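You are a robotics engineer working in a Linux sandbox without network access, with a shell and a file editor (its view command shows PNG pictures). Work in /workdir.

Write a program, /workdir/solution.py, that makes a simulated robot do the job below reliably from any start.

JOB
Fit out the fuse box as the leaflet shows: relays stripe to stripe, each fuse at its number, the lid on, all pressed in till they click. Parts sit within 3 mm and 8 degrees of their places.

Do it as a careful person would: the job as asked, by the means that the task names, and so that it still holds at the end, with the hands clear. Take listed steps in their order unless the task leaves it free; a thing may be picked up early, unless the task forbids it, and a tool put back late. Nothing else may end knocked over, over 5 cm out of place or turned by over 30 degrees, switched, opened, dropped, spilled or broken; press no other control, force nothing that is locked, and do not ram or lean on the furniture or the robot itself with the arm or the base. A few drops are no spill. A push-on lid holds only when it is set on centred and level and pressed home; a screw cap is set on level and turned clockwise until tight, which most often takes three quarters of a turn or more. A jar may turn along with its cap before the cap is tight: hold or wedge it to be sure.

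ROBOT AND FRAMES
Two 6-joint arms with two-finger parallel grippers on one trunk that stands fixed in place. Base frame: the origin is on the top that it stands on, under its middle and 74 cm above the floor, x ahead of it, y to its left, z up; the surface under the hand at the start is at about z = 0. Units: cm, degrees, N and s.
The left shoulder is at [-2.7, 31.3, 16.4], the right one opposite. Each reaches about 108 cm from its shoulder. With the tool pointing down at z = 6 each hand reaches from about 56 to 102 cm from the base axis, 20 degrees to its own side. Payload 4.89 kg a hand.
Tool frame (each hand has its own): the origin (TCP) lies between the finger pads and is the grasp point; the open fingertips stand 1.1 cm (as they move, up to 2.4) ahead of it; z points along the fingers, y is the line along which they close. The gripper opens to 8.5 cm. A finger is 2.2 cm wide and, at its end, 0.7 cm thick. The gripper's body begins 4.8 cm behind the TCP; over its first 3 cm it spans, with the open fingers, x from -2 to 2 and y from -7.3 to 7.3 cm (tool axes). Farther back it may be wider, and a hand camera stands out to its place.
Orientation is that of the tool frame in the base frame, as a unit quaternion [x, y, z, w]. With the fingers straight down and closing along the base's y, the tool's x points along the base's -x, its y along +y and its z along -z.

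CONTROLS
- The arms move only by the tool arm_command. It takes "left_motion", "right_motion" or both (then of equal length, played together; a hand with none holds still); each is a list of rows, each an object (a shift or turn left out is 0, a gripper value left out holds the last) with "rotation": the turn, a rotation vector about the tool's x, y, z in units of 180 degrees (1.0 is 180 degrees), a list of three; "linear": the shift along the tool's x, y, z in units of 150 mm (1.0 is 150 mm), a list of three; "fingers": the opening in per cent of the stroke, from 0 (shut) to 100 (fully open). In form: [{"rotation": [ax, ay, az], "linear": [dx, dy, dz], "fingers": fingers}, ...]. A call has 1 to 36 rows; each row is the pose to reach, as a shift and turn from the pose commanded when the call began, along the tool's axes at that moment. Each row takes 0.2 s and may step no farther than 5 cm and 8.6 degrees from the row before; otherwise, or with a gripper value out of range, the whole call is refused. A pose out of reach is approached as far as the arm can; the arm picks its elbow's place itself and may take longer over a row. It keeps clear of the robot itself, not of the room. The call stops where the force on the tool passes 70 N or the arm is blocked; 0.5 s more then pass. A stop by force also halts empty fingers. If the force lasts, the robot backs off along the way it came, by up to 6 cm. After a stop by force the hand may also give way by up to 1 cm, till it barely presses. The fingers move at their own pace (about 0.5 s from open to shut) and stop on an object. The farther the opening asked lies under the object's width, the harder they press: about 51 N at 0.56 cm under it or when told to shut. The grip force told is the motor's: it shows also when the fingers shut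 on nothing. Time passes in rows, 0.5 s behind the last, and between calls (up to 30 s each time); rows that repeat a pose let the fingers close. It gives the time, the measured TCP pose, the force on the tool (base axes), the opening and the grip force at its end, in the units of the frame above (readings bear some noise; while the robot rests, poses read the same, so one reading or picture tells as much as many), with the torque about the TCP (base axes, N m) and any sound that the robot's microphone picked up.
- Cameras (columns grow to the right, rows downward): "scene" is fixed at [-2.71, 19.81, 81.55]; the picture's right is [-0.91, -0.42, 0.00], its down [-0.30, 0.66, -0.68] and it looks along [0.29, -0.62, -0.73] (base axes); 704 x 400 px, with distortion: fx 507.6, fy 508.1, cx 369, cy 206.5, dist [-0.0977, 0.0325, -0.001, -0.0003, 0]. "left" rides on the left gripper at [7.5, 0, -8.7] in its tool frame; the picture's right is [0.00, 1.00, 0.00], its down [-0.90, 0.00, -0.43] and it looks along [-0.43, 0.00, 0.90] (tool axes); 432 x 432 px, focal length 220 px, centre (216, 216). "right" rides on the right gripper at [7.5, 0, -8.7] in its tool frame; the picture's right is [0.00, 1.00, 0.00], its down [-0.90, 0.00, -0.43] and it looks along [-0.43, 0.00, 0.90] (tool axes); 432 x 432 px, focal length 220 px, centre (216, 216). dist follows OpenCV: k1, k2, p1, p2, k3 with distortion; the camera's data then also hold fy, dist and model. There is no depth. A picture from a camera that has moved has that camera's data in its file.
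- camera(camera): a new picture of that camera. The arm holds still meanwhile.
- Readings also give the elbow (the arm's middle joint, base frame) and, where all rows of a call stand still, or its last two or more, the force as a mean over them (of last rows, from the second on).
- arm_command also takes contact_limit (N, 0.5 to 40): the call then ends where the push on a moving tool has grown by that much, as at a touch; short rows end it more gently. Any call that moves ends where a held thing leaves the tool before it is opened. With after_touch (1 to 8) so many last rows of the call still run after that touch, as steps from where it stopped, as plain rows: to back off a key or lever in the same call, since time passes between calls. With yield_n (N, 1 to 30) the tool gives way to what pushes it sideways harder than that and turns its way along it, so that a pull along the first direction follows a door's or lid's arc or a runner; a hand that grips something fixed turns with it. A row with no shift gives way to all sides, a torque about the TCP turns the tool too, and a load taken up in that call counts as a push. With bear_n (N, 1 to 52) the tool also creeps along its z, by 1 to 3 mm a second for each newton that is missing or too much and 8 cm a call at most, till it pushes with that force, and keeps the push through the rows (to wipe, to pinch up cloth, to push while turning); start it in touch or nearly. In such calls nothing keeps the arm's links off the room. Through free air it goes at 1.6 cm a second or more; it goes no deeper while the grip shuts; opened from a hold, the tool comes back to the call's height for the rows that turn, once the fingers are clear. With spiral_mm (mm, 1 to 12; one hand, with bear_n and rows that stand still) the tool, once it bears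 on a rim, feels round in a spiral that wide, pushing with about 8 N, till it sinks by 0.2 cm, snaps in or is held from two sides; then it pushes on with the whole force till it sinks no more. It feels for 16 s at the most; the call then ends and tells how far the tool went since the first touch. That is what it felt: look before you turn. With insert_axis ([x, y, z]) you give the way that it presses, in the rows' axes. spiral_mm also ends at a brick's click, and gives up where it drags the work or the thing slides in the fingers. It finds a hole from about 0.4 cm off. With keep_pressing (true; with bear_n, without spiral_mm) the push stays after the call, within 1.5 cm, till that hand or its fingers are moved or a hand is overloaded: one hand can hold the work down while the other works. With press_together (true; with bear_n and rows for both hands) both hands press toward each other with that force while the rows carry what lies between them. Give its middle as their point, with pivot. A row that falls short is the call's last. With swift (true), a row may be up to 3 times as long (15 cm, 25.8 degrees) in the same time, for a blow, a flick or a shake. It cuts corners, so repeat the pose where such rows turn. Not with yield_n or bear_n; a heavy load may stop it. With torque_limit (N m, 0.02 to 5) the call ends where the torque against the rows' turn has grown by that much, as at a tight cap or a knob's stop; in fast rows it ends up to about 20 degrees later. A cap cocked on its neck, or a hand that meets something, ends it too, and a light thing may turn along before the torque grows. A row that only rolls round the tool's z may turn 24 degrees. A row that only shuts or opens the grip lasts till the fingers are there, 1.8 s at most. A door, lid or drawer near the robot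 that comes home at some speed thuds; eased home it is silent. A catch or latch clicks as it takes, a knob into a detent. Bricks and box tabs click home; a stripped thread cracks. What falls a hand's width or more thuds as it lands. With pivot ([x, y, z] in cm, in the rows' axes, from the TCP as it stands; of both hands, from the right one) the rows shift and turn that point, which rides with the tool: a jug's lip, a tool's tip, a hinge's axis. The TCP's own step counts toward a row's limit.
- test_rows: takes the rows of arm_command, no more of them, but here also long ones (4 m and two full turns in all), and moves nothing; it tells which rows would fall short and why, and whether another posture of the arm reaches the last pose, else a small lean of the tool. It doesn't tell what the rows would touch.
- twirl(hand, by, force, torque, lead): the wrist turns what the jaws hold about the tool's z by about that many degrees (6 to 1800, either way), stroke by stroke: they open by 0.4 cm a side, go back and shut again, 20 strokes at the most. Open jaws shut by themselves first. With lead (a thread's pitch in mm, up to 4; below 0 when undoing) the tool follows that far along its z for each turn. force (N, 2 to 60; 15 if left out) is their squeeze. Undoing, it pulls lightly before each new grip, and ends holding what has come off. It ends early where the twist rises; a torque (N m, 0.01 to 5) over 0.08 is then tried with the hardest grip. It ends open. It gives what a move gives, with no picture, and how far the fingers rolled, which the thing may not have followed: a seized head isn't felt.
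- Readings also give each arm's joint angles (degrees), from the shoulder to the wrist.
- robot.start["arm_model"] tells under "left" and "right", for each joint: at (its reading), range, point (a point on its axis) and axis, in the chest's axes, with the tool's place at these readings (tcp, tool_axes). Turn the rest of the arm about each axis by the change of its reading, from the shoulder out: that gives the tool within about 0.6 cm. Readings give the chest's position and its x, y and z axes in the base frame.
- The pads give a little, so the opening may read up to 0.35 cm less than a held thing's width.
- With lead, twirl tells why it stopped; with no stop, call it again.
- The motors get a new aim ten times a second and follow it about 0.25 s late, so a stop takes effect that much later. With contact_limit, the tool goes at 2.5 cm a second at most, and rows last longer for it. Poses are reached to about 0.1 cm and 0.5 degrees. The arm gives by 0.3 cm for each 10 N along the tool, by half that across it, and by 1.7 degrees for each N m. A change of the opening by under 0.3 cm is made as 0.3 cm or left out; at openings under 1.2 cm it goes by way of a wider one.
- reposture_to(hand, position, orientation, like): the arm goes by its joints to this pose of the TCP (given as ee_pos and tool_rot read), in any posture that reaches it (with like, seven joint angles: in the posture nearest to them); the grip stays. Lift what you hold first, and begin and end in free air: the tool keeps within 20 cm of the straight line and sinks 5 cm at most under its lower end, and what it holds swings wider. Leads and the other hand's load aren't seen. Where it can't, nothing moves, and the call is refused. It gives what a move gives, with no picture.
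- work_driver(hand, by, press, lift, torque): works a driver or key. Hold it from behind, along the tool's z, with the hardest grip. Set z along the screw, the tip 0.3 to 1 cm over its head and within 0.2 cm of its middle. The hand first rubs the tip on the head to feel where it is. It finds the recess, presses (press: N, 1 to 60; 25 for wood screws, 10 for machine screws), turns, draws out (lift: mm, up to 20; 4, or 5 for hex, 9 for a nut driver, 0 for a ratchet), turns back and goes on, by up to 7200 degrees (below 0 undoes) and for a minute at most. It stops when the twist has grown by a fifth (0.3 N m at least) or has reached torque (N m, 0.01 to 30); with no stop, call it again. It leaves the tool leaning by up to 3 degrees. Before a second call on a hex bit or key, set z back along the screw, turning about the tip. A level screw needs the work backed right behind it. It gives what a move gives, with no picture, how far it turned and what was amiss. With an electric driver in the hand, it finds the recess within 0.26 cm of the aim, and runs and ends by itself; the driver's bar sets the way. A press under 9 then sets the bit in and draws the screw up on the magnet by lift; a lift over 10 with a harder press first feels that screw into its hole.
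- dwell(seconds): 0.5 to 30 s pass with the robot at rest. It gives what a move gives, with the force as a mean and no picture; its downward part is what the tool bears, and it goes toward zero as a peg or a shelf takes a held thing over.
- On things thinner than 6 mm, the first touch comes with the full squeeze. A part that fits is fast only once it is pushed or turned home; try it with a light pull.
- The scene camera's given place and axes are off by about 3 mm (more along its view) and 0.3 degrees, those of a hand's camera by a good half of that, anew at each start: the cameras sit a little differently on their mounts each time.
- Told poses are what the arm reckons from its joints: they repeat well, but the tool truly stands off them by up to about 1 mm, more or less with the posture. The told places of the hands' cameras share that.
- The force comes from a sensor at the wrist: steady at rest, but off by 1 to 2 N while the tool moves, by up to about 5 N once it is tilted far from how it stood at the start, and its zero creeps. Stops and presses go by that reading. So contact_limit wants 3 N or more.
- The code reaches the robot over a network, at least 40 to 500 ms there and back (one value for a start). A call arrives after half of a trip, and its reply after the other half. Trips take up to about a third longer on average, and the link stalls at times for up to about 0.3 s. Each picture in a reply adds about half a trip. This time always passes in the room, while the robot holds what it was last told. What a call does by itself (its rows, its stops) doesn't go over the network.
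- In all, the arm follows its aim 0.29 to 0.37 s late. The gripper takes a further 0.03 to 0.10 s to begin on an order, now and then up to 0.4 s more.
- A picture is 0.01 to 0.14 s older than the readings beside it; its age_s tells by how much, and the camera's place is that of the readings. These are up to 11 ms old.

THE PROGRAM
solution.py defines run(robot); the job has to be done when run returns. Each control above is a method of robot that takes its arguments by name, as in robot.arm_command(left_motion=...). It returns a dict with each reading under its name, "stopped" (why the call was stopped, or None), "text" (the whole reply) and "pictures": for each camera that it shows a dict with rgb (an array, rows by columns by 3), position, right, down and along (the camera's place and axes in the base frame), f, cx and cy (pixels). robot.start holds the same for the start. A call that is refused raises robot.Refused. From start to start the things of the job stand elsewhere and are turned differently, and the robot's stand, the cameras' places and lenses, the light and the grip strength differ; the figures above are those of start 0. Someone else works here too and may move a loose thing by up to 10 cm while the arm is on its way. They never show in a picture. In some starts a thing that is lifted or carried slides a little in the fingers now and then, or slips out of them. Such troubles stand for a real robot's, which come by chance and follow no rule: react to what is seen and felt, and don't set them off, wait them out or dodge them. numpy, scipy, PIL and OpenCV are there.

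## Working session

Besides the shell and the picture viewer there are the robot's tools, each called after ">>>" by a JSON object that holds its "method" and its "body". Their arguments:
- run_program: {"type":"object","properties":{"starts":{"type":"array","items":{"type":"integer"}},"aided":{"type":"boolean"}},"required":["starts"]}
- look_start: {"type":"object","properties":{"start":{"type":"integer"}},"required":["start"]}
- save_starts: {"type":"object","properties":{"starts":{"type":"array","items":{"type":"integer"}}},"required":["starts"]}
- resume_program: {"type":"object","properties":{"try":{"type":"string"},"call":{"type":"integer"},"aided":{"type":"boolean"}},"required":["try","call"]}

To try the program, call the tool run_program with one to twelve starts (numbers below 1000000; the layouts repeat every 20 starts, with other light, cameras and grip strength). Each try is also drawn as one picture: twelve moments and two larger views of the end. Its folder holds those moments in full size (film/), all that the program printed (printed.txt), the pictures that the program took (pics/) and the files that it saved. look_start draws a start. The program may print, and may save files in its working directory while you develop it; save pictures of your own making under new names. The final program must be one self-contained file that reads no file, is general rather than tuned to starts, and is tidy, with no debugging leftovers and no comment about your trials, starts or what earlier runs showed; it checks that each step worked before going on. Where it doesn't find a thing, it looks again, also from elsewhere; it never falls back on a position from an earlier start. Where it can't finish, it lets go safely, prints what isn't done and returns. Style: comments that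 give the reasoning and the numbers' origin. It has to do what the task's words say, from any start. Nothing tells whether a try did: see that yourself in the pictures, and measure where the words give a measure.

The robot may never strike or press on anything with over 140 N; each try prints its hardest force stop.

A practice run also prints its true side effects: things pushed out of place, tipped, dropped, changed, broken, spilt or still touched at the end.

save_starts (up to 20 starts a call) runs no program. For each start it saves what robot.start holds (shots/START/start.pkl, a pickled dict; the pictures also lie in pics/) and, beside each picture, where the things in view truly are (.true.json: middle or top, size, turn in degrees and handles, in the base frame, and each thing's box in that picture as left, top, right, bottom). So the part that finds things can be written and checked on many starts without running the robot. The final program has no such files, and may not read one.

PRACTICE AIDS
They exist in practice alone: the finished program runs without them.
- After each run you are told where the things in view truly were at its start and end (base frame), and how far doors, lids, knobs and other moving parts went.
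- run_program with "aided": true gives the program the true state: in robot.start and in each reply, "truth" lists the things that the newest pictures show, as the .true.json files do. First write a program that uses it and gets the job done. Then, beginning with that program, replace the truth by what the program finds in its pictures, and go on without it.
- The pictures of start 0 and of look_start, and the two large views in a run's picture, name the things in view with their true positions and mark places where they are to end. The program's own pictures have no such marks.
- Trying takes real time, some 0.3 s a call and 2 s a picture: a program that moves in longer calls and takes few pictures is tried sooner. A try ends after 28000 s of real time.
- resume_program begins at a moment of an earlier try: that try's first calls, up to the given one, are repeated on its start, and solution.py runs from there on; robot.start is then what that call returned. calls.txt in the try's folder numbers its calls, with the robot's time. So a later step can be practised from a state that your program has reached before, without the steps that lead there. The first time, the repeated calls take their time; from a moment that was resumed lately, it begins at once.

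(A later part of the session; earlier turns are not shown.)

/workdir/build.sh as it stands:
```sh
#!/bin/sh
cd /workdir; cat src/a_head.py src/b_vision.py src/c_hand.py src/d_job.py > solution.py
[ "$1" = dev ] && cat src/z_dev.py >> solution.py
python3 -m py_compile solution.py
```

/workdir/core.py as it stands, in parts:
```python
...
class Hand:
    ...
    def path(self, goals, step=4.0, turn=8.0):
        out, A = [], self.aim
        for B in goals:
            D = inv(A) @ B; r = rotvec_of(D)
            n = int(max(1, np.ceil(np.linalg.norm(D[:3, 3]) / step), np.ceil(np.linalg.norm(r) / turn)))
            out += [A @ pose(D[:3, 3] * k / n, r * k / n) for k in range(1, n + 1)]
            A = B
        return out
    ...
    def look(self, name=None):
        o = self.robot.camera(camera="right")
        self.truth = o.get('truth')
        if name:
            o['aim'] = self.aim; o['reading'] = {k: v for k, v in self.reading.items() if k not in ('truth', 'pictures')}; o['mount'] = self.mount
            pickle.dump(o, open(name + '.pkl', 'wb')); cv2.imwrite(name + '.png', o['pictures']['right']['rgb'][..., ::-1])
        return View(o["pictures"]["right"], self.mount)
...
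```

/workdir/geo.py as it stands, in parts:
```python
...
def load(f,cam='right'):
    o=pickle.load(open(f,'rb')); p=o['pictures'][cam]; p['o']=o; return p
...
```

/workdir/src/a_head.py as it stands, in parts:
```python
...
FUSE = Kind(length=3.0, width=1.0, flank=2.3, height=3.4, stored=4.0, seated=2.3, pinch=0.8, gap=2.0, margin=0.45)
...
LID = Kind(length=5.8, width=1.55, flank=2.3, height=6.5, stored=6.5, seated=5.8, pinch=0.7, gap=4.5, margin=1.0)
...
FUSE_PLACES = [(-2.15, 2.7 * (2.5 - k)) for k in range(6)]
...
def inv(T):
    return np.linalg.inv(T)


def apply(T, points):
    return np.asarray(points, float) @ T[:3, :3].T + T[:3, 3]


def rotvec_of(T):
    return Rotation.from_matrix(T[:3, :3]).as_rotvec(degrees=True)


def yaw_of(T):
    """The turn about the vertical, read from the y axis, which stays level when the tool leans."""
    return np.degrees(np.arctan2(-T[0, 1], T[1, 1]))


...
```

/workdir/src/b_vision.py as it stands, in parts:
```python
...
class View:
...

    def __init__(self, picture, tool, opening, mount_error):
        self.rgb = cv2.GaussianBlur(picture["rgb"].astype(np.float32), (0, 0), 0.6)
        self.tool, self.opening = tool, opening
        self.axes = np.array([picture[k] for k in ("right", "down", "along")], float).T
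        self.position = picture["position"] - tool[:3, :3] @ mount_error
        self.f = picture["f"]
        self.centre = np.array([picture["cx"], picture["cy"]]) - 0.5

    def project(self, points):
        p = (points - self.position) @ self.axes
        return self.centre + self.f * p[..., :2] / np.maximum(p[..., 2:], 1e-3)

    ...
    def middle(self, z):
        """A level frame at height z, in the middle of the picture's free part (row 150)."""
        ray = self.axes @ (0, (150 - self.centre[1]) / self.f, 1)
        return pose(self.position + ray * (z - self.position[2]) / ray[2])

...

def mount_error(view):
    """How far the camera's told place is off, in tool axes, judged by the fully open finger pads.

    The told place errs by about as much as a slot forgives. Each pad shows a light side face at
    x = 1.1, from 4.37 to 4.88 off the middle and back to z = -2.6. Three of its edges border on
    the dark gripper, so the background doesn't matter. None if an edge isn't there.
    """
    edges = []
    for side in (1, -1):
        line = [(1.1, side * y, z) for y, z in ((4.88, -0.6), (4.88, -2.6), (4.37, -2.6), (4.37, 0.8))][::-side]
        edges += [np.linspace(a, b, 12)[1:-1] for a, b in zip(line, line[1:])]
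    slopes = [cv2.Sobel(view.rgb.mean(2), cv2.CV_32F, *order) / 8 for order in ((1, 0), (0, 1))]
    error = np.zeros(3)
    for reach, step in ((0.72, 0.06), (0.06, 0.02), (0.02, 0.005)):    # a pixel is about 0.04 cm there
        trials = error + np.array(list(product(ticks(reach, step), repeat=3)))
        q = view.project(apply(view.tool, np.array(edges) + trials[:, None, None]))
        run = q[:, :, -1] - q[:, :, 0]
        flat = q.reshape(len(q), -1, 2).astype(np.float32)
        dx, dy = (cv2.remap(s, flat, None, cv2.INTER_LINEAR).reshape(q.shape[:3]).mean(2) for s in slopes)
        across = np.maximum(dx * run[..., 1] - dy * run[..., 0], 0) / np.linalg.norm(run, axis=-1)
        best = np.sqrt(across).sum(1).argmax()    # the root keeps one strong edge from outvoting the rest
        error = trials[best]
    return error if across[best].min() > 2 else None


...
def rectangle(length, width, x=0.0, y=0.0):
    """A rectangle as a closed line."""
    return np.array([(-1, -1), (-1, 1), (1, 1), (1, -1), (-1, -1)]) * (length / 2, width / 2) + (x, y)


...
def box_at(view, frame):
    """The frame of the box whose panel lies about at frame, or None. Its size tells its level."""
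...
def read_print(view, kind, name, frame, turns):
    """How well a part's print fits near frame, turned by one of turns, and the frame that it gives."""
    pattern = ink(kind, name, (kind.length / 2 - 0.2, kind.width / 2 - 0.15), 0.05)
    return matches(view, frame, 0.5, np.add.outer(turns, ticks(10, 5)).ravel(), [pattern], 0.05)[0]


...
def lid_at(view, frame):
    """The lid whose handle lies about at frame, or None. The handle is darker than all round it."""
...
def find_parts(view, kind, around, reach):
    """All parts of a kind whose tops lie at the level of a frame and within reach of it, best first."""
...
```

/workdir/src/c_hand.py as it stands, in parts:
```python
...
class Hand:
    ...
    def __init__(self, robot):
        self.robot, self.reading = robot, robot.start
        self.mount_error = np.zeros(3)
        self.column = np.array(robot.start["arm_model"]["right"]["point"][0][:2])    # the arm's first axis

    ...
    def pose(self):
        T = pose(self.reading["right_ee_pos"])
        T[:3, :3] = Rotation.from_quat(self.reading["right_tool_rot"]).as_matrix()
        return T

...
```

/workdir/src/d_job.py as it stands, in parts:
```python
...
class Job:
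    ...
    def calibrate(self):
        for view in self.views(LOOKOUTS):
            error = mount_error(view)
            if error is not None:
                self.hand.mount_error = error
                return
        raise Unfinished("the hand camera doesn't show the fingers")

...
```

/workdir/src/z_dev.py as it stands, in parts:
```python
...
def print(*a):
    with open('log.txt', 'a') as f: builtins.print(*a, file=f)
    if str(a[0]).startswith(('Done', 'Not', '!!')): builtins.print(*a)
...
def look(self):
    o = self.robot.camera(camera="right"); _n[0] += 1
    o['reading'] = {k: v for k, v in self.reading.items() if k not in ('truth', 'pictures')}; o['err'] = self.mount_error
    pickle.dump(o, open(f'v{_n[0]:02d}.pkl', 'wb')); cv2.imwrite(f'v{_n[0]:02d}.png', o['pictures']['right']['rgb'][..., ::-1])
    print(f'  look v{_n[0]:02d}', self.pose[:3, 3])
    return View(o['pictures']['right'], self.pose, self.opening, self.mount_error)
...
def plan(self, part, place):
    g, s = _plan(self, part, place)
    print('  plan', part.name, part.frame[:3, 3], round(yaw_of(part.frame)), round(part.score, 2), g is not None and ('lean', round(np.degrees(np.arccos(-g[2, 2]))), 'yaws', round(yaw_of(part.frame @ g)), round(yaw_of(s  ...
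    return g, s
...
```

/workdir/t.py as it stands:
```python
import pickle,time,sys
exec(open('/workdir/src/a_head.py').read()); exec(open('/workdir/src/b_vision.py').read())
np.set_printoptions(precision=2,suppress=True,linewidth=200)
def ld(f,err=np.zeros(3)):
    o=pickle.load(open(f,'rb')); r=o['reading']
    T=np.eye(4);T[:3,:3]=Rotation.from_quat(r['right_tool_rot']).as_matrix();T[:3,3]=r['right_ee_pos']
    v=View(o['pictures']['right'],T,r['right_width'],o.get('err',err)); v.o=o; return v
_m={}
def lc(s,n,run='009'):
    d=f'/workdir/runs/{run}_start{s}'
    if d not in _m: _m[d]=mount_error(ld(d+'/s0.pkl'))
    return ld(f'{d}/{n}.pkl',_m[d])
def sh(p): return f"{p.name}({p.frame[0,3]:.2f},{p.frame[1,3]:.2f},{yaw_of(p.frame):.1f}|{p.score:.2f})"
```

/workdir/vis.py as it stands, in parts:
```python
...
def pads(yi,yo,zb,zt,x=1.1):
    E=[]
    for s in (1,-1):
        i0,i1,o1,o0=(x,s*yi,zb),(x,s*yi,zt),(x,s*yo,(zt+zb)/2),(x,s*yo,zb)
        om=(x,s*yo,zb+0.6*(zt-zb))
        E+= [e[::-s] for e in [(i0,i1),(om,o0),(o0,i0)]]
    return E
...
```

View /tmp/m.png

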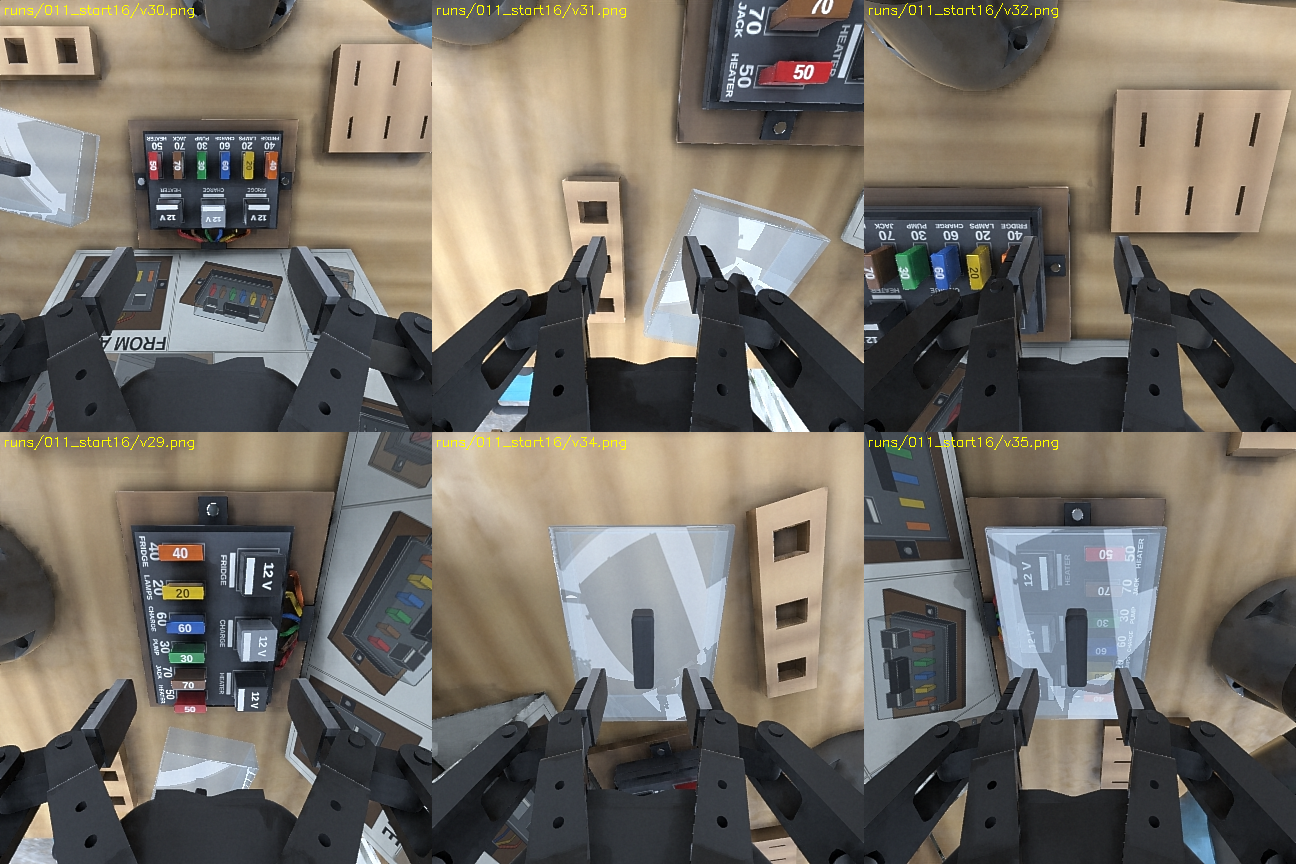

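```bash
cd /workdir && cat > /tmp/c.py <<'E'
exec(open('/workdir/t.py').read())
R='runs/011_start16/'
ims=[]
for n in ('v34','v35'):
    v=ld(R+n+'.pkl'); print(v.o['err'], v.tool[:3,3], v.o['reading']['right_joint angles'])
    im=cv2.resize(v.o['pictures']['right']['rgb'][160:320,136:296],None,fx=4,fy=4,interpolation=cv2.INTER_CUBIC)
    def P(p): return tuple(((v.project(np.array(p,float))+0.5-(136,160))*4).astype(int))
    f=pose((27.4,-70.41,6.5),(0,0,75)) if n=='v34' else pose((29.8,-45.02,10.1),(0,0,90))
    l=lid_at(v,f); print(sh(l), apply(inv(v.tool),l.frame[:3,3]))
    r=apply(l.frame,np.c_[rectangle(5.8,1.55),np.zeros(5)])
    for a,b in zip(r,r[1:]): cv2.line(im,P(a),P(b),(255,0,0),1)
    for s in (1,-1):
        for z in (-2,0,1.5):
            cv2.circle(im,P(apply(v.tool,(1.1,s*v.opening/2,z))),2,(0,255,0),-1)
    ims.append(im)
cv2.imwrite('/tmp/m.png',np.hstack(ims)[...,::-1])
E
python3 /tmp/c.py
```

```text
[ 0.22 -0.27  0.09] [ 27.51 -70.41  11.82] [-74.9, -12.9, 0.0, 136.7, 123.5, 90.1, -148.9]
lid(27.40,-70.41,75.0|0.93) [0.04 0.09 5.32]
[ 0.22 -0.27  0.09] [ 29.99 -45.05  15.81] [-40.8, -41.6, 0.0, 143.7, 102.1, 90.1, -131.0]
lid(29.80,-45.02,90.0|0.87) [-0.05  0.19  5.71]
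```

View /tmp/m.png

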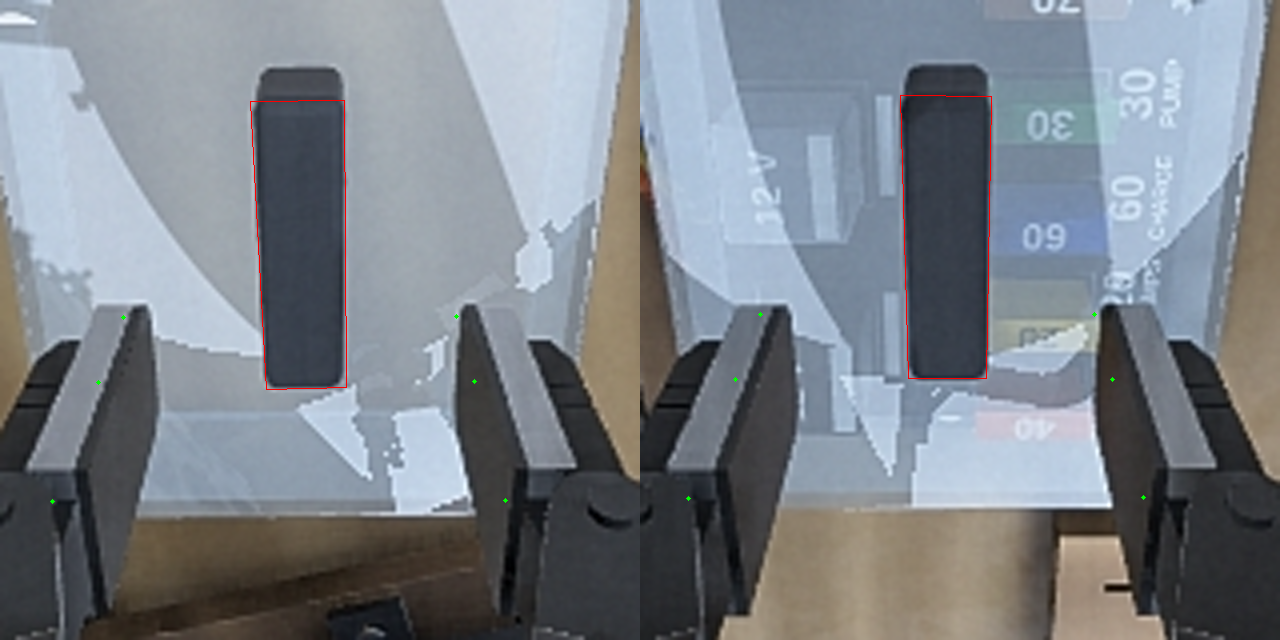

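```bash
cd /workdir && cat > /tmp/c.py <<'E'
exec(open('/workdir/t.py').read())
R='runs/011_start16/'
ims=[]
for n in (1,2,3,4,7,8,9,14,17,18,29,30,33):
    o=pickle.load(open(R+f'v{n:02d}.pkl','rb')); o['err']=np.zeros(3); pickle.dump(o,open('/tmp/x.pkl','wb'))
    v=ld('/tmp/x.pkl'); e=mount_error(v)
    p=o['pictures']['right']
    print(n,e, 'cam in tool',apply(inv(v.tool),p['position']), (v.tool[:3,:3].T@v.axes)[:,2], p['cx'],p['cy'],p['f'], v.opening)
E
python3 /tmp/c.py
```

```text
1 [ 0.22 -0.27  0.09] cam in tool [ 7.6  -0.06 -8.62] [-0.43 -0.    0.9 ] 216.0 216.0 220.2 8.51
2 [ 0.22 -0.27  0.14] cam in tool [ 7.61 -0.05 -8.62] [-0.43 -0.    0.9 ] 216.0 216.0 220.2 8.51
3 [ 0.22 -0.27  0.13] cam in tool [ 7.6  -0.05 -8.63] [-0.43 -0.    0.9 ] 216.0 216.0 220.2 8.51
4 [ 0.23 -0.26  0.1 ] cam in tool [ 7.62 -0.04 -8.61] [-0.43 -0.    0.9 ] 216.0 216.0 220.2 8.51
7 [ 0.24 -0.3   0.05] cam in tool [ 7.62 -0.1  -8.65] [-0.43 -0.    0.9 ] 216.0 216.0 220.2 8.51
8 [ 0.27 -0.26  0.09] cam in tool [ 7.65 -0.07 -8.61] [-0.43 -0.    0.9 ] 216.0 216.0 220.2 8.51
9 [ 0.24 -0.28  0.08] cam in tool [ 7.62 -0.06 -8.63] [-0.43 -0.    0.9 ] 216.0 216.0 220.2 8.51
14 [ 0.23 -0.28  0.06] cam in tool [ 7.61 -0.09 -8.64] [-0.43 -0.    0.9 ] 216.0 216.0 220.2 8.51
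17 [ 0.23 -0.28  0.15] cam in tool [ 7.63 -0.06 -8.62] [-0.43 -0.    0.9 ] 216.0 216.0 220.2 8.47
18 [ 0.21 -0.24  0.11] cam in tool [ 7.61 -0.05 -8.66] [-0.43  0.    0.9 ] 216.0 216.0 220.2 8.47
29 [ 0.05 -0.33  0.07] cam in tool [ 7.45 -0.1  -8.68] [-0.43 -0.    0.9 ] 216.0 216.0 220.2 8.51
30 [ 0.23 -0.28  0.11] cam in tool [ 7.61 -0.07 -8.65] [-0.43 -0.    0.9 ] 216.0 216.0 220.2 8.51
33 [ 0.25 -0.27  0.13] cam in tool [ 7.65 -0.05 -8.61] [-0.43 -0.    0.9 ] 216.0 216.0 220.2 8.51
```

```bash
cd /workdir && cat > /tmp/c.py <<'E'
exec(open('/workdir/t.py').read())
R='runs/011_start16/'
o=pickle.load(open(R+f'v35.pkl','rb')); print(o.keys()); print(o['text']); print({k:v for k,v in o['pictures']['right'].items() if k!='rgb'}); print(o['reading']['text'])
np.set_printoptions(precision=3)
for n in range(1,36):
    v=ld(R+f'v{n:02d}.pkl'); p=v.o['pictures']['right']
    A=np.eye(4);A[:3,:3]=v.tool[:3,:3].T@v.axes
    if n==1: A0=A
    print(n,'cam in tool',apply(inv(v.tool),p['position']), rotvec_of(A@inv(A0)), v.o['reading']['right_tool_rot'])
E
python3 /tmp/c.py
```

```text
dict_keys(['stopped', 'text', 'taken', 'pictures', 'reading', 'err'])
taken
{'position': array([ 29.85, -52.57,  24.47]), 'right': array([-1., -0.,  0.]), 'down': array([-0.  ,  0.9 ,  0.43]), 'along': array([-0.  ,  0.43, -0.9 ]), 'f': 220.2, 'cx': 216.0, 'cy': 216.0, 'age_s': 0.047}
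clock: 371.5
left_ee_pos: [38.75, -1.76, 33.82]
left_tool_rot: [0.001, 1.0, 0.001, 0.0]
left_ft_force: [0.6, 0.4, -0.4]
left_torque: [-0.04, 0.11, 0.01]
left_width: 8.51
left_gripper_force: 0.0
left_joint angles: [39.0, 5.2, 0.0, 85.9, 91.0, 90.0, 38.9]
left_elbow: [8.49, 38.99, 58.69]
right_ee_pos: [29.99, -45.05, 15.81]
right_tool_rot: [0.708, -0.706, 0.001, 0.001]
right_ft_force: [0.4, 0.0, -1.5]
right_torque: [-0.01, 0.07, 0.01]
right_width: 4.52
right_gripper_force: 0.0
right_joint angles: [-40.8, -41.6, 0.0, 143.7, 102.1, 90.1, -131.0]
right_elbow: [-14.89, -22.98, 48.21]
right joints allow a turn about the tool's z of: [300.0, -40.0]
chest position: [0.01, 0.0, 16.4]
chest axes: [[1.0, 0.0, 0.0], [0.0, 1.0, 0.0], [0.0, 0.0, 1.0]]
head pan, tilt: [-79.8, 68.3]
1 cam in tool [ 7.599 -0.065 -8.623] [ 0.  0. -0.] [0.001, 0.994, 0.001, -0.105]
2 cam in tool [ 7.609 -0.055 -8.621] [-0.016  0.006 -0.005] [0.001, 0.994, 0.001, -0.105]
3 cam in tool [ 7.602 -0.051 -8.633] [0.007 0.024 0.017] [-0.002, 0.996, -0.001, -0.087]
4 cam in tool [ 7.616 -0.044 -8.613] [-0.057  0.004  0.061] [0.002, 0.995, -0.002, -0.103]
5 cam in tool [ 7.62  -0.063 -8.628] [-0.038  0.014  0.14 ] [0.005, 0.996, 0.003, -0.088]
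6 cam in tool [ 7.631 -0.068 -8.639] [-0.139  0.011  0.003] [0.001, 0.996, 0.017, -0.09]
7 cam in tool [ 7.623 -0.103 -8.652] [-0.036 -0.075 -0.037] [0.003, 0.995, 0.002, -0.103]
8 cam in tool [ 7.647 -0.067 -8.615] [-0.116 -0.042 -0.005] [0.002, 0.995, 0.0, -0.104]
9 cam in tool [ 7.619 -0.063 -8.63 ] [-0.049 -0.034  0.105] [-0.002, 0.995, 0.0, -0.105]
10 cam in tool [ 7.617 -0.048 -8.653] [-0.068  0.006  0.075] [-0.006, 0.996, 0.0, -0.086]
11 cam in tool [ 7.624 -0.05  -8.634] [-0.027  0.005  0.052] [-0.008, 0.994, 0.005, -0.11]
12 cam in tool [ 7.61  -0.077 -8.621] [-0.104  0.018 -0.05 ] [0.002, 0.996, 0.0, -0.087]
13 cam in tool [ 7.614 -0.071 -8.634] [-0.142 -0.014  0.059] [-0.003, 0.997, -0.005, -0.081]
14 cam in tool [ 7.611 -0.088 -8.643] [-0.092 -0.038 -0.024] [0.002, 0.995, 0.001, -0.104]
15 cam in tool [ 7.563 -0.079 -8.62 ] [-0.067 -0.     0.014] [0.001, 0.945, 0.0, -0.326]
16 cam in tool [ 7.566 -0.03  -8.576] [-0.04  -0.     0.045] [0.0, 0.941, 0.0, -0.338]
17 cam in tool [ 7.627 -0.063 -8.619] [-0.038  0.002  0.069] [0.001, 0.995, 0.0, -0.104]
18 cam in tool [ 7.608 -0.052 -8.662] [-0.122  0.036 -0.013] [0.001, 0.994, -0.001, -0.105]
19 cam in tool [ 7.578 -0.057 -8.652] [0.02  0.05  0.009] [-0.01, 0.996, 0.002, -0.085]
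20 cam in tool [ 7.618 -0.061 -8.664] [-0.139  0.072  0.018] [0.001, 0.996, -0.002, -0.085]
21 cam in tool [ 7.59  -0.074 -8.631] [-0.083 -0.044 -0.023] [0.001, 0.996, 0.0, -0.089]
22 cam in tool [ 7.632 -0.034 -8.634] [ 0.044 -0.057  0.08 ] [0.0, 0.996, 0.003, -0.089]
23 cam in tool [ 7.618 -0.087 -8.664] [-0.097  0.045  0.016] [0.0, 0.996, -0.002, -0.085]
24 cam in tool [ 7.614 -0.091 -8.649] [-0.09  -0.037  0.004] [0.0, 0.996, 0.001, -0.088]
25 cam in tool [ 7.604 -0.055 -8.64 ] [-0.145 -0.061  0.079] [0.017, 0.996, 0.002, -0.088]
26 cam in tool [ 7.614 -0.084 -8.65 ] [-0.075  0.034 -0.001] [0.0, 0.996, 0.003, -0.088]
27 cam in tool [ 7.627 -0.059 -8.665] [-0.159 -0.044  0.11 ] [-0.001, 0.996, 0.002, -0.089]
28 cam in tool [ 7.599 -0.051 -8.668] [-0.094  0.067  0.113] [-0.001, 0.996, 0.003, -0.085]
29 cam in tool [ 7.45  -0.103 -8.68 ] [-0.075 -0.106  0.111] [0.706, 0.708, -0.001, -0.001]
30 cam in tool [ 7.614 -0.075 -8.654] [-0.041  0.01   0.022] [0.001, 0.995, 0.001, -0.103]
31 cam in tool [ 7.456 -0.161 -8.671] [-0.145  0.007  0.045] [0.702, 0.713, -0.003, 0.0]
32 cam in tool [ 7.597 -0.046 -8.656] [-0.002  0.03   0.129] [-0.002, 0.996, 0.002, -0.086]
33 cam in tool [ 7.647 -0.053 -8.615] [-0.062 -0.091  0.061] [-0.002, 0.995, 0.0, -0.104]
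34 cam in tool [ 7.58   0.146 -8.658] [-0.13   0.07   0.121] [-0.603, 0.798, 0.002, 0.0]
35 cam in tool [ 7.544  0.161 -8.639] [-0.121  0.006 -0.008] [0.708, -0.706, 0.001, 0.001]
```

```bash
cd /workdir && python3 - <<'E'
import re
p='src/b_vision.py'; s=open(p).read()
s=s.replace('''    def __init__(self, picture, tool, opening, mount_error):''','''    def __init__(self, picture, tool, opening, mount=None):''')
s=s.replace('''picture["position"] - tool[:3, :3] @ mount_error''','''np.array(picture["position"]) if mount is None else apply(tool, mount)''')
s=s.replace('''def mount_error(view):
    """How far the camera's told place is off, in tool axes, judged by the fully open finger pads.
''','''def camera_mount(view):
    """The camera's place in the tool frame, judged by the fully open finger pads.
''')
s=s.replace('''    return error if across[best].min() > 2 else None''','''    return apply(inv(view.tool), view.position) - error if across[best].min() > 2 else None''')
open(p,'w').write(s)
p='src/c_hand.py'; s=open(p).read()
s=s.replace("self.mount_error = np.zeros(3)","self.mount = None").replace("self.mount_error","self.mount"); open(p,'w').write(s)
p='src/d_job.py'; s=open(p).read()
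s=s.replace('''            error = mount_error(view)
            if error is not None:
                self.hand.mount_error = error
                return''','''            self.hand.mount = camera_mount(view)
            if self.hand.mount is not None:
                return'''); open(p,'w').write(s)
p='src/z_dev.py'; s=open(p).read()
s=s.replace("o['err'] = self.mount_error","o['mount'] = self.mount").replace("self.mount_error","self.mount"); open(p,'w').write(s)
p='t.py'; s=open(p).read()
s=s.replace("def ld(f,err=np.zeros(3)):","def ld(f,mount=None):").replace("o.get('err',err)","o.get('mount',mount)").replace("mount_error(","camera_mount("); open(p,'w').write(s)
E
cat > /tmp/c.py <<'E'
exec(open('/workdir/t.py').read())
import glob,os
_p=print
def print(*a):
    if a[0] not in ('box','rough','numbers'): _p(*a)
R='runs/011_start16/'
m=camera_mount(ld(R+'v01.pkl')); print(m)
b=box_at(ld(R+'v03.pkl',m),pose((30,-45,4.3))); print(b[:3,3])
v=ld(R+'v29.pkl',m)
print(np.array([read_print(v,FUSE,'fuse '+n,b@pose((*p,2.3)),(0,180))[1][:2,3]-(b@pose((*p,2.3)))[:2,3] for n,p in zip('40 20 60 30 70 50'.split(),FUSE_PLACES)]).mean(0))
print(sh(lid_at(ld(R+'v34.pkl',m),pose((27.4,-70.41,6.5),(0,0,75)))), sh(lid_at(ld(R+'v35.pkl',m),pose((29.8,-45.02,10.1),(0,0,90)))))
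for s in range(2,14):
    out=[]
    for f in sorted(glob.glob(f'runs/009_start{s}/*.pkl')):
        n=os.path.basename(f)[:-4]
        if n[0] not in 'lsc': continue
        v=lc(s,n)
        if n=='s2':
            b=box_at(v,pose((30,-45,4.3))); out.append(f'box {b[:3,3]}')
        if n[0]=='l' and abs(v.tool[0,3]-30)<3 and abs(v.tool[1,3]+45)<3:
            r=[read_print(v,FUSE,'fuse '+k,pose((30+p[0],-45+p[1],6.6)),(0,180)) for k,p in zip('40 20 60 30 70 50'.split(),FUSE_PLACES)]
            if np.median([a for a,_ in r])>0.6: out.append(f"{n} yaw{yaw_of(v.tool):.0f} {np.median([f[:2,3]-(30+p[0],-45+p[1]) for (_,f),p in zip(r,FUSE_PLACES)],0)}")
    print(s,*out)
E
python3 /tmp/c.py
```

```text
Traceback (most recent call last):
  File "/tmp/c.py", line 7, in <module>
    m=camera_mount(ld(R+'v01.pkl')); print(m)
                                     ~~~~~^^^
  File "/tmp/c.py", line 5, in print
    if a[0] not in ('box','rough','numbers'): _p(*a)
       ^^^^^^^^^^^^^^^^^^^^^^^^^^^^^^^^^^^^^
ValueError: The truth value of an array with more than one element is ambiguous. Use a.any() or a.all()
```

```bash
cd /workdir && sed -i "s/if a\[0\] not in/if str(a[0]) not in/" /tmp/c.py && python3 /tmp/c.py
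```

```text
[ 7.38  0.21 -8.72]
[ 29.96 -45.04   4.3 ]
[-0.07 -0.02]
lid(27.60,-70.49,75.0|0.93) lid(30.01,-45.07,90.0|0.87)Traceback (most recent call last):
  File "/tmp/c.py", line 19, in <module>
    b=box_at(v,pose((30,-45,4.3))); out.append(f'box {b[:3,3]}')
                                                      ~^^^^^^
TypeError: 'NoneType' object is not subscriptable
```

```bash
cd /workdir && sed -i "s/if n=='s2':/if n in ('cal1','s1','s2'):/; s/out.append(f'box {b\[:3,3\]}')/out.append(f'{n} {b is not None and b[:3,3]}')/" /tmp/c.py && python3 /tmp/c.py; ls runs/009_start3
```

```text
[ 7.38  0.21 -8.72]
[ 29.96 -45.04   4.3 ]
[-0.07 -0.02]
lid(27.60,-70.49,75.0|0.93) lid(30.01,-45.07,90.0|0.87)
2 cal1 [ 30.06 -45.44   4.38] l0 yaw-90 [-0.25 -0.3 ] l4 yaw-90 [-0.3 -0.3] l6 yaw-90 [-0.26 -0.3 ] s1 [ 30.04 -45.5    4.38] s2 False
3 cal1 [ 29.6  -45.16   4.46] l0 yaw-90 [-0.2   0.19] l4 yaw-90 [-0.27  0.15] l6 yaw-90 [-0.24  0.15] s1 [ 29.56 -45.16   4.38] s2 False
4 cal1 [ 30.   -45.26   4.6 ] l0 yaw-90 [-0.15 -0.23] s1 [ 30.   -45.26   4.52] s2 False
5 cal1 [ 30.2  -44.9    4.52] l0 yaw-90 [ 0.3  -0.05] l4 yaw-90 [ 0.3  -0.05] s1 [ 30.26 -44.86   4.46] s2 [ 30.26 -44.92   4.38]
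6 cal1 [ 30.1  -45.06   4.08] l0 yaw-90 [ 0.   -0.25] l4 yaw-90 [-0.01 -0.28] l6 yaw-90 [-0.04 -0.27] s1 [ 30.1  -45.06   4.08] s2 False
7 cal1 [ 30.3  -44.86   4.14] l0 yaw-90 [ 0.15 -0.15] l4 yaw-90 [ 0.14 -0.12] s1 [ 30.3  -44.9    4.16] s2 False
8 cal1 [ 29.86 -44.8    4.3 ] l0 yaw-90 [-0.05  0.23] l4 yaw-90 [-0.05  0.2 ] l6 yaw-90 [0.  0.2] s1 [ 29.9 -44.8   4.3] s2 False
9 cal1 [ 29.8  -44.86   4.6 ] l0 yaw-90 [-0.08  0.07] l4 yaw-90 [-0.12  0.12] l6 yaw-90 [-0.1   0.13] s1 [ 29.8  -44.84   4.52] s2 [ 30.   -44.96   4.3 ]
10 cal1 [ 29.96 -44.9    4.68] l0 yaw-90 [0.15 0.02] l4 yaw-90 [0.15 0.07] l6 yaw-90 [0.11 0.07] s1 [ 29.96 -44.94   4.6 ] s2 False
11 cal1 [ 29.76 -44.8    4.46] l0 yaw-90 [-0.05  0.3 ] l4 yaw-90 [-0.05  0.3 ] s1 [ 29.74 -44.8    4.38] s2 False
12 cal1 [ 29.74 -45.3    4.38] l0 yaw-90 [-0.25 -0.01] l4 yaw-90 [-0.25 -0.05] l6 yaw-90 [-0.26 -0.07] s1 [ 29.74 -45.34   4.38] s2 False
13 cal1 [ 30.   -44.94   4.16] l0 yaw-90 [0.1  0.32] l4 yaw-90 [0.08 0.25] l6 yaw-90 [0.09 0.3 ] s1 [ 29.96 -44.94   4.16] s2 False
cal1.pkl
cal1.png
calls.txt
film
film.png
l0.pkl
l0.png
l1.pkl
l1.png
l2.pkl
l2.png
l3.pkl
l3.png
l4.pkl
l4.png
l5.pkl
l5.png
l6.pkl
l6.png
p0a.pkl
p0a.png
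p0b.pkl
p0b.png
p0c.pkl
p0c.png
p0d.pkl
p0d.png
p1a.pkl
p1a.png
p1b.pkl
p1b.png
p1c.pkl
p1c.png
p1d.pkl
p1d.png
p2a.pkl
p2a.png
p2b.pkl
p2b.png
p2c.pkl
p2c.png
p2d.pkl
p2d.png
p3a.pkl
p3a.png
p3b.pkl
p3b.png
p3c.pkl
p3c.png
p3d.pkl
p3d.png
p4a.pkl
p4a.png
p4b.pkl
p4b.png
p4c.pkl
p4c.png
p4d.pkl
p4d.png
p5a.pkl
p5a.png
p5b.pkl
p5b.png
p5c.pkl
p5c.png
p5d.pkl
p5d.png
p6a.pkl
p6a.png
p6b.pkl
p6b.png
p6c.pkl
p6c.png
p6d.pkl
p6d.png
p7a.pkl
p7a.png
p7b.pkl
p7b.png
p7c.pkl
p7c.png
p7d.pkl
p7d.png
p8a.pkl
p8a.png
p8b.pkl
p8b.png
p8c.pkl
p8c.png
p8d.pkl
p8d.png
pics
printed.txt
s0.pkl
s0.png
s1.pkl
s1.png
s2.pkl
s2.png
solution.py
```

```bash
cd /workdir && cat > /tmp/d.py <<'E'
exec(open('/workdir/t.py').read())
for s in range(2,14):
    d=f'runs/009_start{s}/'
    vs=[ld(d+n+'.pkl') for n in ('s0','s1','cal1')]
    print(s,[ (v.opening, apply(inv(v.tool),v.position), camera_mount(v)) for v in vs[:2]], vs[0].o.keys() if s==2 else '')
E
python3 /tmp/d.py; cat t.py
```

```text
2 [(8.53, array([ 7.51, -0.18, -8.67]), array([ 7.56,  0.23, -8.55])), (8.53, array([ 7.5 , -0.21, -8.63]), array([ 7.54,  0.23, -8.58]))] dict_keys(['stopped', 'text', 'taken', 'truth', 'pictures', 'aim', 'reading', 'mount'])
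3 [(8.51, array([ 7.6 , -0.11, -8.64]), array([ 7.22,  0.04, -8.61])), (8.51, array([ 7.6 , -0.11, -8.66]), array([ 7.22,  0.03, -8.61]))] 
4 [(8.51, array([ 7.45, -0.16, -8.68]), array([ 7.43,  0.12, -8.34])), (8.51, array([ 7.46, -0.14, -8.68]), array([ 7.43,  0.12, -8.34]))] 
5 [(8.52, array([ 7.32,  0.04, -8.64]), array([ 7.41, -0.09, -8.42])), (8.52, array([ 7.29,  0.05, -8.67]), array([ 7.4 , -0.08, -8.43]))] 
6 [(8.53, array([ 7.6 , -0.08, -8.63]), array([ 7.67, -0.05, -8.88])), (8.53, array([ 7.59, -0.08, -8.64]), array([ 7.68, -0.06, -8.88]))] 
7 [(8.51, array([ 7.39,  0.08, -8.68]), array([ 7.65, -0.07, -8.79])), (8.51, array([ 7.39,  0.1 , -8.66]), array([ 7.65, -0.07, -8.79]))] 
8 [(8.51, array([ 7.6 ,  0.19, -8.64]), array([ 7.38, -0.07, -8.71])), (8.51, array([ 7.6 ,  0.2 , -8.61]), array([ 7.38, -0.06, -8.71]))] 
9 [(8.53, array([ 7.59,  0.07, -8.63]), array([ 7.35, -0.06, -8.48])), (8.53, array([ 7.58,  0.1 , -8.63]), array([ 7.35, -0.08, -8.47]))] 
10 [(8.51, array([ 7.37, -0.02, -8.68]), array([ 7.29, -0.11, -8.33])), (8.51, array([ 7.39,  0.  , -8.68]), array([ 7.28, -0.09, -8.33]))] 
11 [(8.53, array([ 7.52,  0.11, -8.63]), array([ 7.32, -0.06, -8.6 ])), (8.53, array([ 7.52,  0.1 , -8.68]), array([ 7.32, -0.06, -8.6 ]))] 
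12 [(8.51, array([ 7.55, -0.19, -8.62]), array([ 7.29,  0.07, -8.58])), (8.51, array([ 7.56, -0.21, -8.6 ]), array([ 7.28,  0.06, -8.57]))] 
13 [(8.51, array([ 7.35,  0.08, -8.68]), array([ 7.39,  0.03, -8.79])), (8.51, array([ 7.35,  0.11, -8.68]), array([ 7.39,  0.04, -8.81]))] 
import pickle,time,sys
exec(open('/workdir/src/a_head.py').read()); exec(open('/workdir/src/b_vision.py').read())
np.set_printoptions(precision=2,suppress=True,linewidth=200)
def ld(f,mount=None):
    o=pickle.load(open(f,'rb')); r=o['reading']
    T=np.eye(4);T[:3,:3]=Rotation.from_quat(r['right_tool_rot']).as_matrix();T[:3,3]=r['right_ee_pos']
    v=View(o['pictures']['right'],T,r['right_width'],o.get('mount',mount)); v.o=o; return v
_m={}
def lc(s,n,run='009'):
    d=f'/workdir/runs/{run}_start{s}'
    if d not in _m: _m[d]=camera_mount(ld(d+'/s0.pkl'))
    return ld(f'{d}/{n}.pkl',_m[d])
def sh(p): return f"{p.name}({p.frame[0,3]:.2f},{p.frame[1,3]:.2f},{yaw_of(p.frame):.1f}|{p.score:.2f})"
```

```bash
cd /workdir && sed -i "s/o.get('mount',mount)/o.get('cam',mount)/" t.py && sed -i "s/o\['mount'\]/o['cam']/" src/z_dev.py && python3 /tmp/c.py
```

```text
[ 7.38  0.21 -8.72]
[ 29.96 -45.04   4.3 ]
[-0.07 -0.02]
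lid(27.60,-70.49,75.0|0.93) lid(30.01,-45.07,90.0|0.87)
2 cal1 [ 30.  -45.    4.3] l0 yaw-90 [ 0.   -0.05] l4 yaw-90 [-0.05  0.  ] l6 yaw-90 [-0.05 -0.05] s1 [ 29.96 -45.06   4.3 ] s2 False
3 cal1 [ 29.96 -45.     4.3 ] l0 yaw-90 [-0.05  0.  ] l4 yaw-90 [-0.07 -0.02] l6 yaw-90 [-0.12  0.  ] s1 [ 29.94 -45.     4.3 ] s2 False
4 cal1 [ 29.96 -45.     4.3 ] l0 yaw-90 [-0.05 -0.05] l4 yaw-90 [-0.1  -0.05] s1 [ 29.94 -45.     4.22] s2 False
5 cal1 [ 30.06 -45.04   4.3 ] l0 yaw-90 [ 0.05 -0.1 ] l4 yaw-90 [-0.  -0.1] s1 [ 30.1 -45.    4.3] s2 [ 30.08 -45.06   4.14]
6 cal1 [ 30.06 -45.     4.38] l0 yaw-90 [ 0.   -0.05] l4 yaw-90 [ 0.03 -0.09] l6 yaw-90 [ 0.02 -0.05] s1 [ 30.06 -45.     4.38] s2 False
7 cal1 [ 30.04 -45.04   4.3 ] l0 yaw-90 [-0.03 -0.15] l4 yaw-90 [-0.06 -0.15] s1 [ 30.06 -45.06   4.3 ] s2 False
8 cal1 [ 30.1  -45.     4.38] l0 yaw-90 [ 0.03 -0.12] l4 yaw-90 [ 0.   -0.12] l6 yaw-90 [ 0.   -0.07] s1 [ 30.14 -45.06   4.3 ] s2 False
9 cal1 [ 30.04 -45.06   4.3 ] l0 yaw-90 [ 0.  -0.1] l4 yaw-90 [-0.07 -0.1 ] l6 yaw-90 [-0.05 -0.1 ] s1 [ 30.   -45.     4.38] s2 [ 30.14 -45.12   4.14]
10 cal1 [ 30.04 -45.06   4.3 ] l0 yaw-90 [ 0.   -0.05] l4 yaw-90 [-0.08 -0.05] s1 [ 30.   -45.06   4.22] s2 False
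11 cal1 [ 29.96 -44.96   4.3 ] l0 yaw-90 [-0.05  0.  ] l4 yaw-90 [-0.05 -0.05] s1 [ 29.9  -44.96   4.3 ] s2 False
12 cal1 [ 29.96 -45.06   4.3 ] l0 yaw-90 [-0.1  -0.05] l4 yaw-90 [-0.1  -0.05] l6 yaw-90 [-0.1 -0.1] s1 [ 30.   -45.06   4.3 ] s2 False
13 cal1 [ 29.96 -45.     4.3 ] l0 yaw-90 [-0.05  0.  ] l4 yaw-90 [-0.03  0.  ] l6 yaw-90 [-0.02  0.  ] s1 [ 29.94 -45.     4.22] s2 False
```

```bash
cd /workdir && cat > /tmp/c.py <<'E'
exec(open('/workdir/t.py').read())
import glob,os,re
R='runs/011_start16/'
m=camera_mount(ld(R+'v01.pkl'))
for n in (1,7,8,9,14,18,30,33):
    v=ld(R+f'v{n:02d}.pkl',m); t=time.time()
    print(n,[sh(p) for p in find_parts(v,LID,v.middle(6.5),22)], round(time.time()-t,1))
for s in range(2,14):
    for n in ('s0','s1','s2','l1','l2','l3'):
        try: v=lc(s,n)
        except FileNotFoundError: continue
        tr=[t for t in v.o['truth'] if 'lid' in t['name']] if isinstance(v.o['truth'],list) else v.o['truth']
        print(s,n,v.tool[:3,3].round(0),[sh(p) for p in find_parts(v,LID,v.middle(6.5),22)], [t.get('middle') for t in tr])
E
python3 /tmp/c.py 2>&1 | cut -c1-200
```

```text
1 [] 1.9
7 [] 1.9
8 ['lid(26.33,-19.86,90.0|0.56)'] 1.8
9 ['lid(27.53,-70.44,75.0|0.91)'] 1.8
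14 ['lid(19.44,-60.56,90.0|0.54)'] 1.9
18 ['lid(26.29,-19.85,90.0|0.57)'] 1.9
30 ['lid(19.42,-61.21,91.0|0.60)', 'lid(24.49,-33.03,-0.0|0.53)'] 1.9
33 ['lid(27.61,-70.43,74.0|0.92)'] 1.9
2 s0 [ 28. -68.  24.] ['lid(32.26,-67.62,90.0|0.91)'] [None]
2 s1 [ 33. -45.  22.] [] [None]
2 s2 [ 26. -22.  16.] [] [None]
2 l1 [ 30. -66.  18.] ['lid(32.41,-67.52,89.0|0.93)', 'lid(20.38,-63.10,91.0|0.58)'] [None]
2 l2 [ 32. -68.  11.] ['lid(32.44,-67.52,90.0|0.95)'] [None]
2 l3 [ 32. -68.   7.] [] [None]
3 s0 [ 28. -68.  24.] ['lid(28.06,-70.71,110.0|0.92)'] [None]
3 s1 [ 33. -45.  22.] [] [None]
3 s2 [ 26. -22.  16.] [] [None]
3 l1 [ 30. -66.  18.] ['lid(28.20,-70.75,110.0|0.94)'] [None]
3 l2 [ 28. -71.  11.] ['lid(28.13,-70.73,110.0|0.95)'] [None]
3 l3 [ 28. -71.   7.] [] [None]
4 s0 [ 28. -68.  24.] ['lid(28.13,-68.76,111.0|0.94)'] [None]
4 s1 [ 33. -45.  22.] [] [None]
4 s2 [ 26. -22.  16.] [] [None]
4 l1 [ 30. -66.  18.] ['lid(28.28,-68.78,110.0|0.89)'] [None]
4 l2 [ 28. -69.  11.] ['lid(28.20,-68.75,111.0|0.92)'] [None]
4 l3 [ 28. -69.   7.] [] [None]
5 s0 [ 28. -68.  24.] ['lid(25.65,-71.47,85.0|0.88)'] [None]
5 s1 [ 33. -45.  22.] [] [None]
5 s2 [ 26. -22.  16.] [] [None]
5 l1 [ 30. -66.  18.] ['lid(26.12,-77.79,85.0|0.84)'] [None]
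5 l2 [ 26. -78.  11.] ['lid(25.98,-78.37,86.0|0.91)'] [None]
5 l3 [ 26. -78.   7.] [] [None]
6 s0 [ 28. -68.  24.] ['lid(31.36,-68.90,94.0|0.93)'] [None]
6 s1 [ 33. -45.  22.] ['lid(19.87,-32.94,-1.0|0.56)'] [None]
6 s2 [ 26. -22.  16.] [] [None]
6 l1 [ 30. -66.  18.] ['lid(31.38,-68.90,93.0|0.97)'] [None]
6 l2 [ 31. -69.  11.] ['lid(31.39,-68.91,93.0|0.96)'] [None]
6 l3 [ 31. -69.   7.] [] [None]
7 s0 [ 28. -68.  24.] ['lid(27.14,-71.25,105.0|0.96)'] [None]
7 s1 [ 33. -45.  22.] ['lid(19.86,-33.00,-0.0|0.57)'] [None]
7 s2 [ 26. -22.  16.] [] [None]
7 l1 [ 30. -66.  18.] ['lid(27.16,-71.43,105.0|0.94)'] [None]
7 l2 [ 27. -71.  11.] ['lid(27.09,-71.37,105.0|0.96)'] [None]
7 l3 [ 27. -71.   7.] [] [None]
8 s0 [ 28. -68.  24.] ['lid(30.97,-69.38,97.0|0.88)'] [None]
8 s1 [ 33. -45.  22.] [] [None]
8 s2 [ 26. -22.  16.] [] [None]
8 l1 [ 30. -66.  18.] ['lid(27.93,-75.09,97.0|0.92)'] [None]
8 l2 [ 28. -75.  11.] ['lid(27.94,-75.09,97.0|0.90)'] [None]
8 l3 [ 28. -75.   7.] [] [None]
9 s0 [ 28. -68.  24.] ['lid(29.74,-72.61,76.0|0.88)'] [None]
9 s1 [ 33. -45.  22.] [] [None]
9 s2 [ 26. -22.  16.] [] [None]
9 l1 [ 30. -66.  18.] ['lid(25.62,-77.67,76.0|0.90)'] [None]
9 l2 [ 25. -78.  11.] ['lid(25.45,-78.02,77.0|0.91)'] [None]
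9 l3 [ 25. -78.   7.] [] [None]
10 s0 [ 28. -68.  24.] ['lid(25.82,-70.90,86.0|0.89)'] [None]
10 s1 [ 33. -45.  22.] [] [None]
10 s2 [ 26. -22.  16.] [] [None]
10 l1 [ 30. -66.  18.] ['lid(25.87,-70.93,87.0|0.89)', 'lid(20.34,-62.70,89.0|0.55)'] [None]
10 l2 [ 26. -71.  11.] ['lid(25.87,-70.91,87.0|0.91)', 'lid(20.32,-65.12,89.0|0.59)'] [None]
10 l3 [ 26. -71.   7.] [] [None]
11 s0 [ 28. -68.  24.] ['lid(28.93,-71.89,113.0|0.60)'] [None]
11 s1 [ 33. -45.  22.] [] [None]
11 s2 [ 26. -22.  16.] [] [None]
11 l1 [ 30. -66.  18.] ['lid(28.96,-71.89,114.0|0.91)'] [None]
11 l2 [ 29. -72.  11.] ['lid(28.96,-71.93,115.0|0.71)'] [None]
11 l3 [ 29. -72.   7.] [] [None]
12 s0 [ 28. -68.  24.] ['lid(27.17,-69.30,81.0|0.93)'] [None]
12 s1 [ 33. -45.  22.] [] [None]
12 s2 [ 26. -22.  16.] [] [None]
12 l1 [ 30. -66.  18.] ['lid(27.17,-69.24,81.0|0.90)'] [None]
12 l2 [ 27. -69.  11.] ['lid(27.19,-69.23,81.0|0.91)'] [None]
12 l3 [ 27. -69.   7.] [] [None]
13 s0 [ 28. -68.  24.] ['lid(29.22,-68.11,76.0|0.89)'] [None]
13 s1 [ 33. -45.  22.] [] [None]
13 s2 [ 26. -22.  16.] [] [None]
13 l1 [ 30. -66.  18.] ['lid(29.30,-68.06,76.0|0.88)'] [None]
13 l2 [ 29. -68.  11.] ['lid(29.30,-68.05,76.0|0.90)'] [None]
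13 l3 [ 29. -68.   7.] [] [None]
```

```bash
cd /workdir && cat > /tmp/c.py <<'E'
exec(open('/workdir/t.py').read())
R='runs/011_start16/'
m=camera_mount(ld(R+'v01.pkl'))
vs=[(f'16v{n}',ld(R+f'v{n:02d}.pkl',m)) for n in (8,9,14,30,34)]
vs+=[(f'{s}{n}',lc(s,n)) for s,n in ((2,'l1'),(6,'s1'),(7,'s1'),(7,'s0'),(10,'l1'),(10,'l2'),(11,'s0'),(11,'l2'),(5,'l1'))]
tiles=[]
for name,v in vs:
    for p in find_parts(v,LID,v.middle(6.5),22):
        im=cv2.resize(v.plan(p.frame,5.5,3,0.05).clip(0,255).astype(np.uint8),None,fx=1.3,fy=1.3)
        cv2.putText(im,f'{name} {p.score:.2f}',(2,12),0,0.45,(255,255,0),1); tiles.append(im)
while len(tiles)%9: tiles.append(tiles[0]*0)
cv2.imwrite('/tmp/m.png',np.vstack([np.hstack(tiles[i:i+9]) for i in range(0,len(tiles),9)])[...,::-1])
E
python3 /tmp/c.py 2>&1 | cut -c1-200
```

```text
(no output)
```

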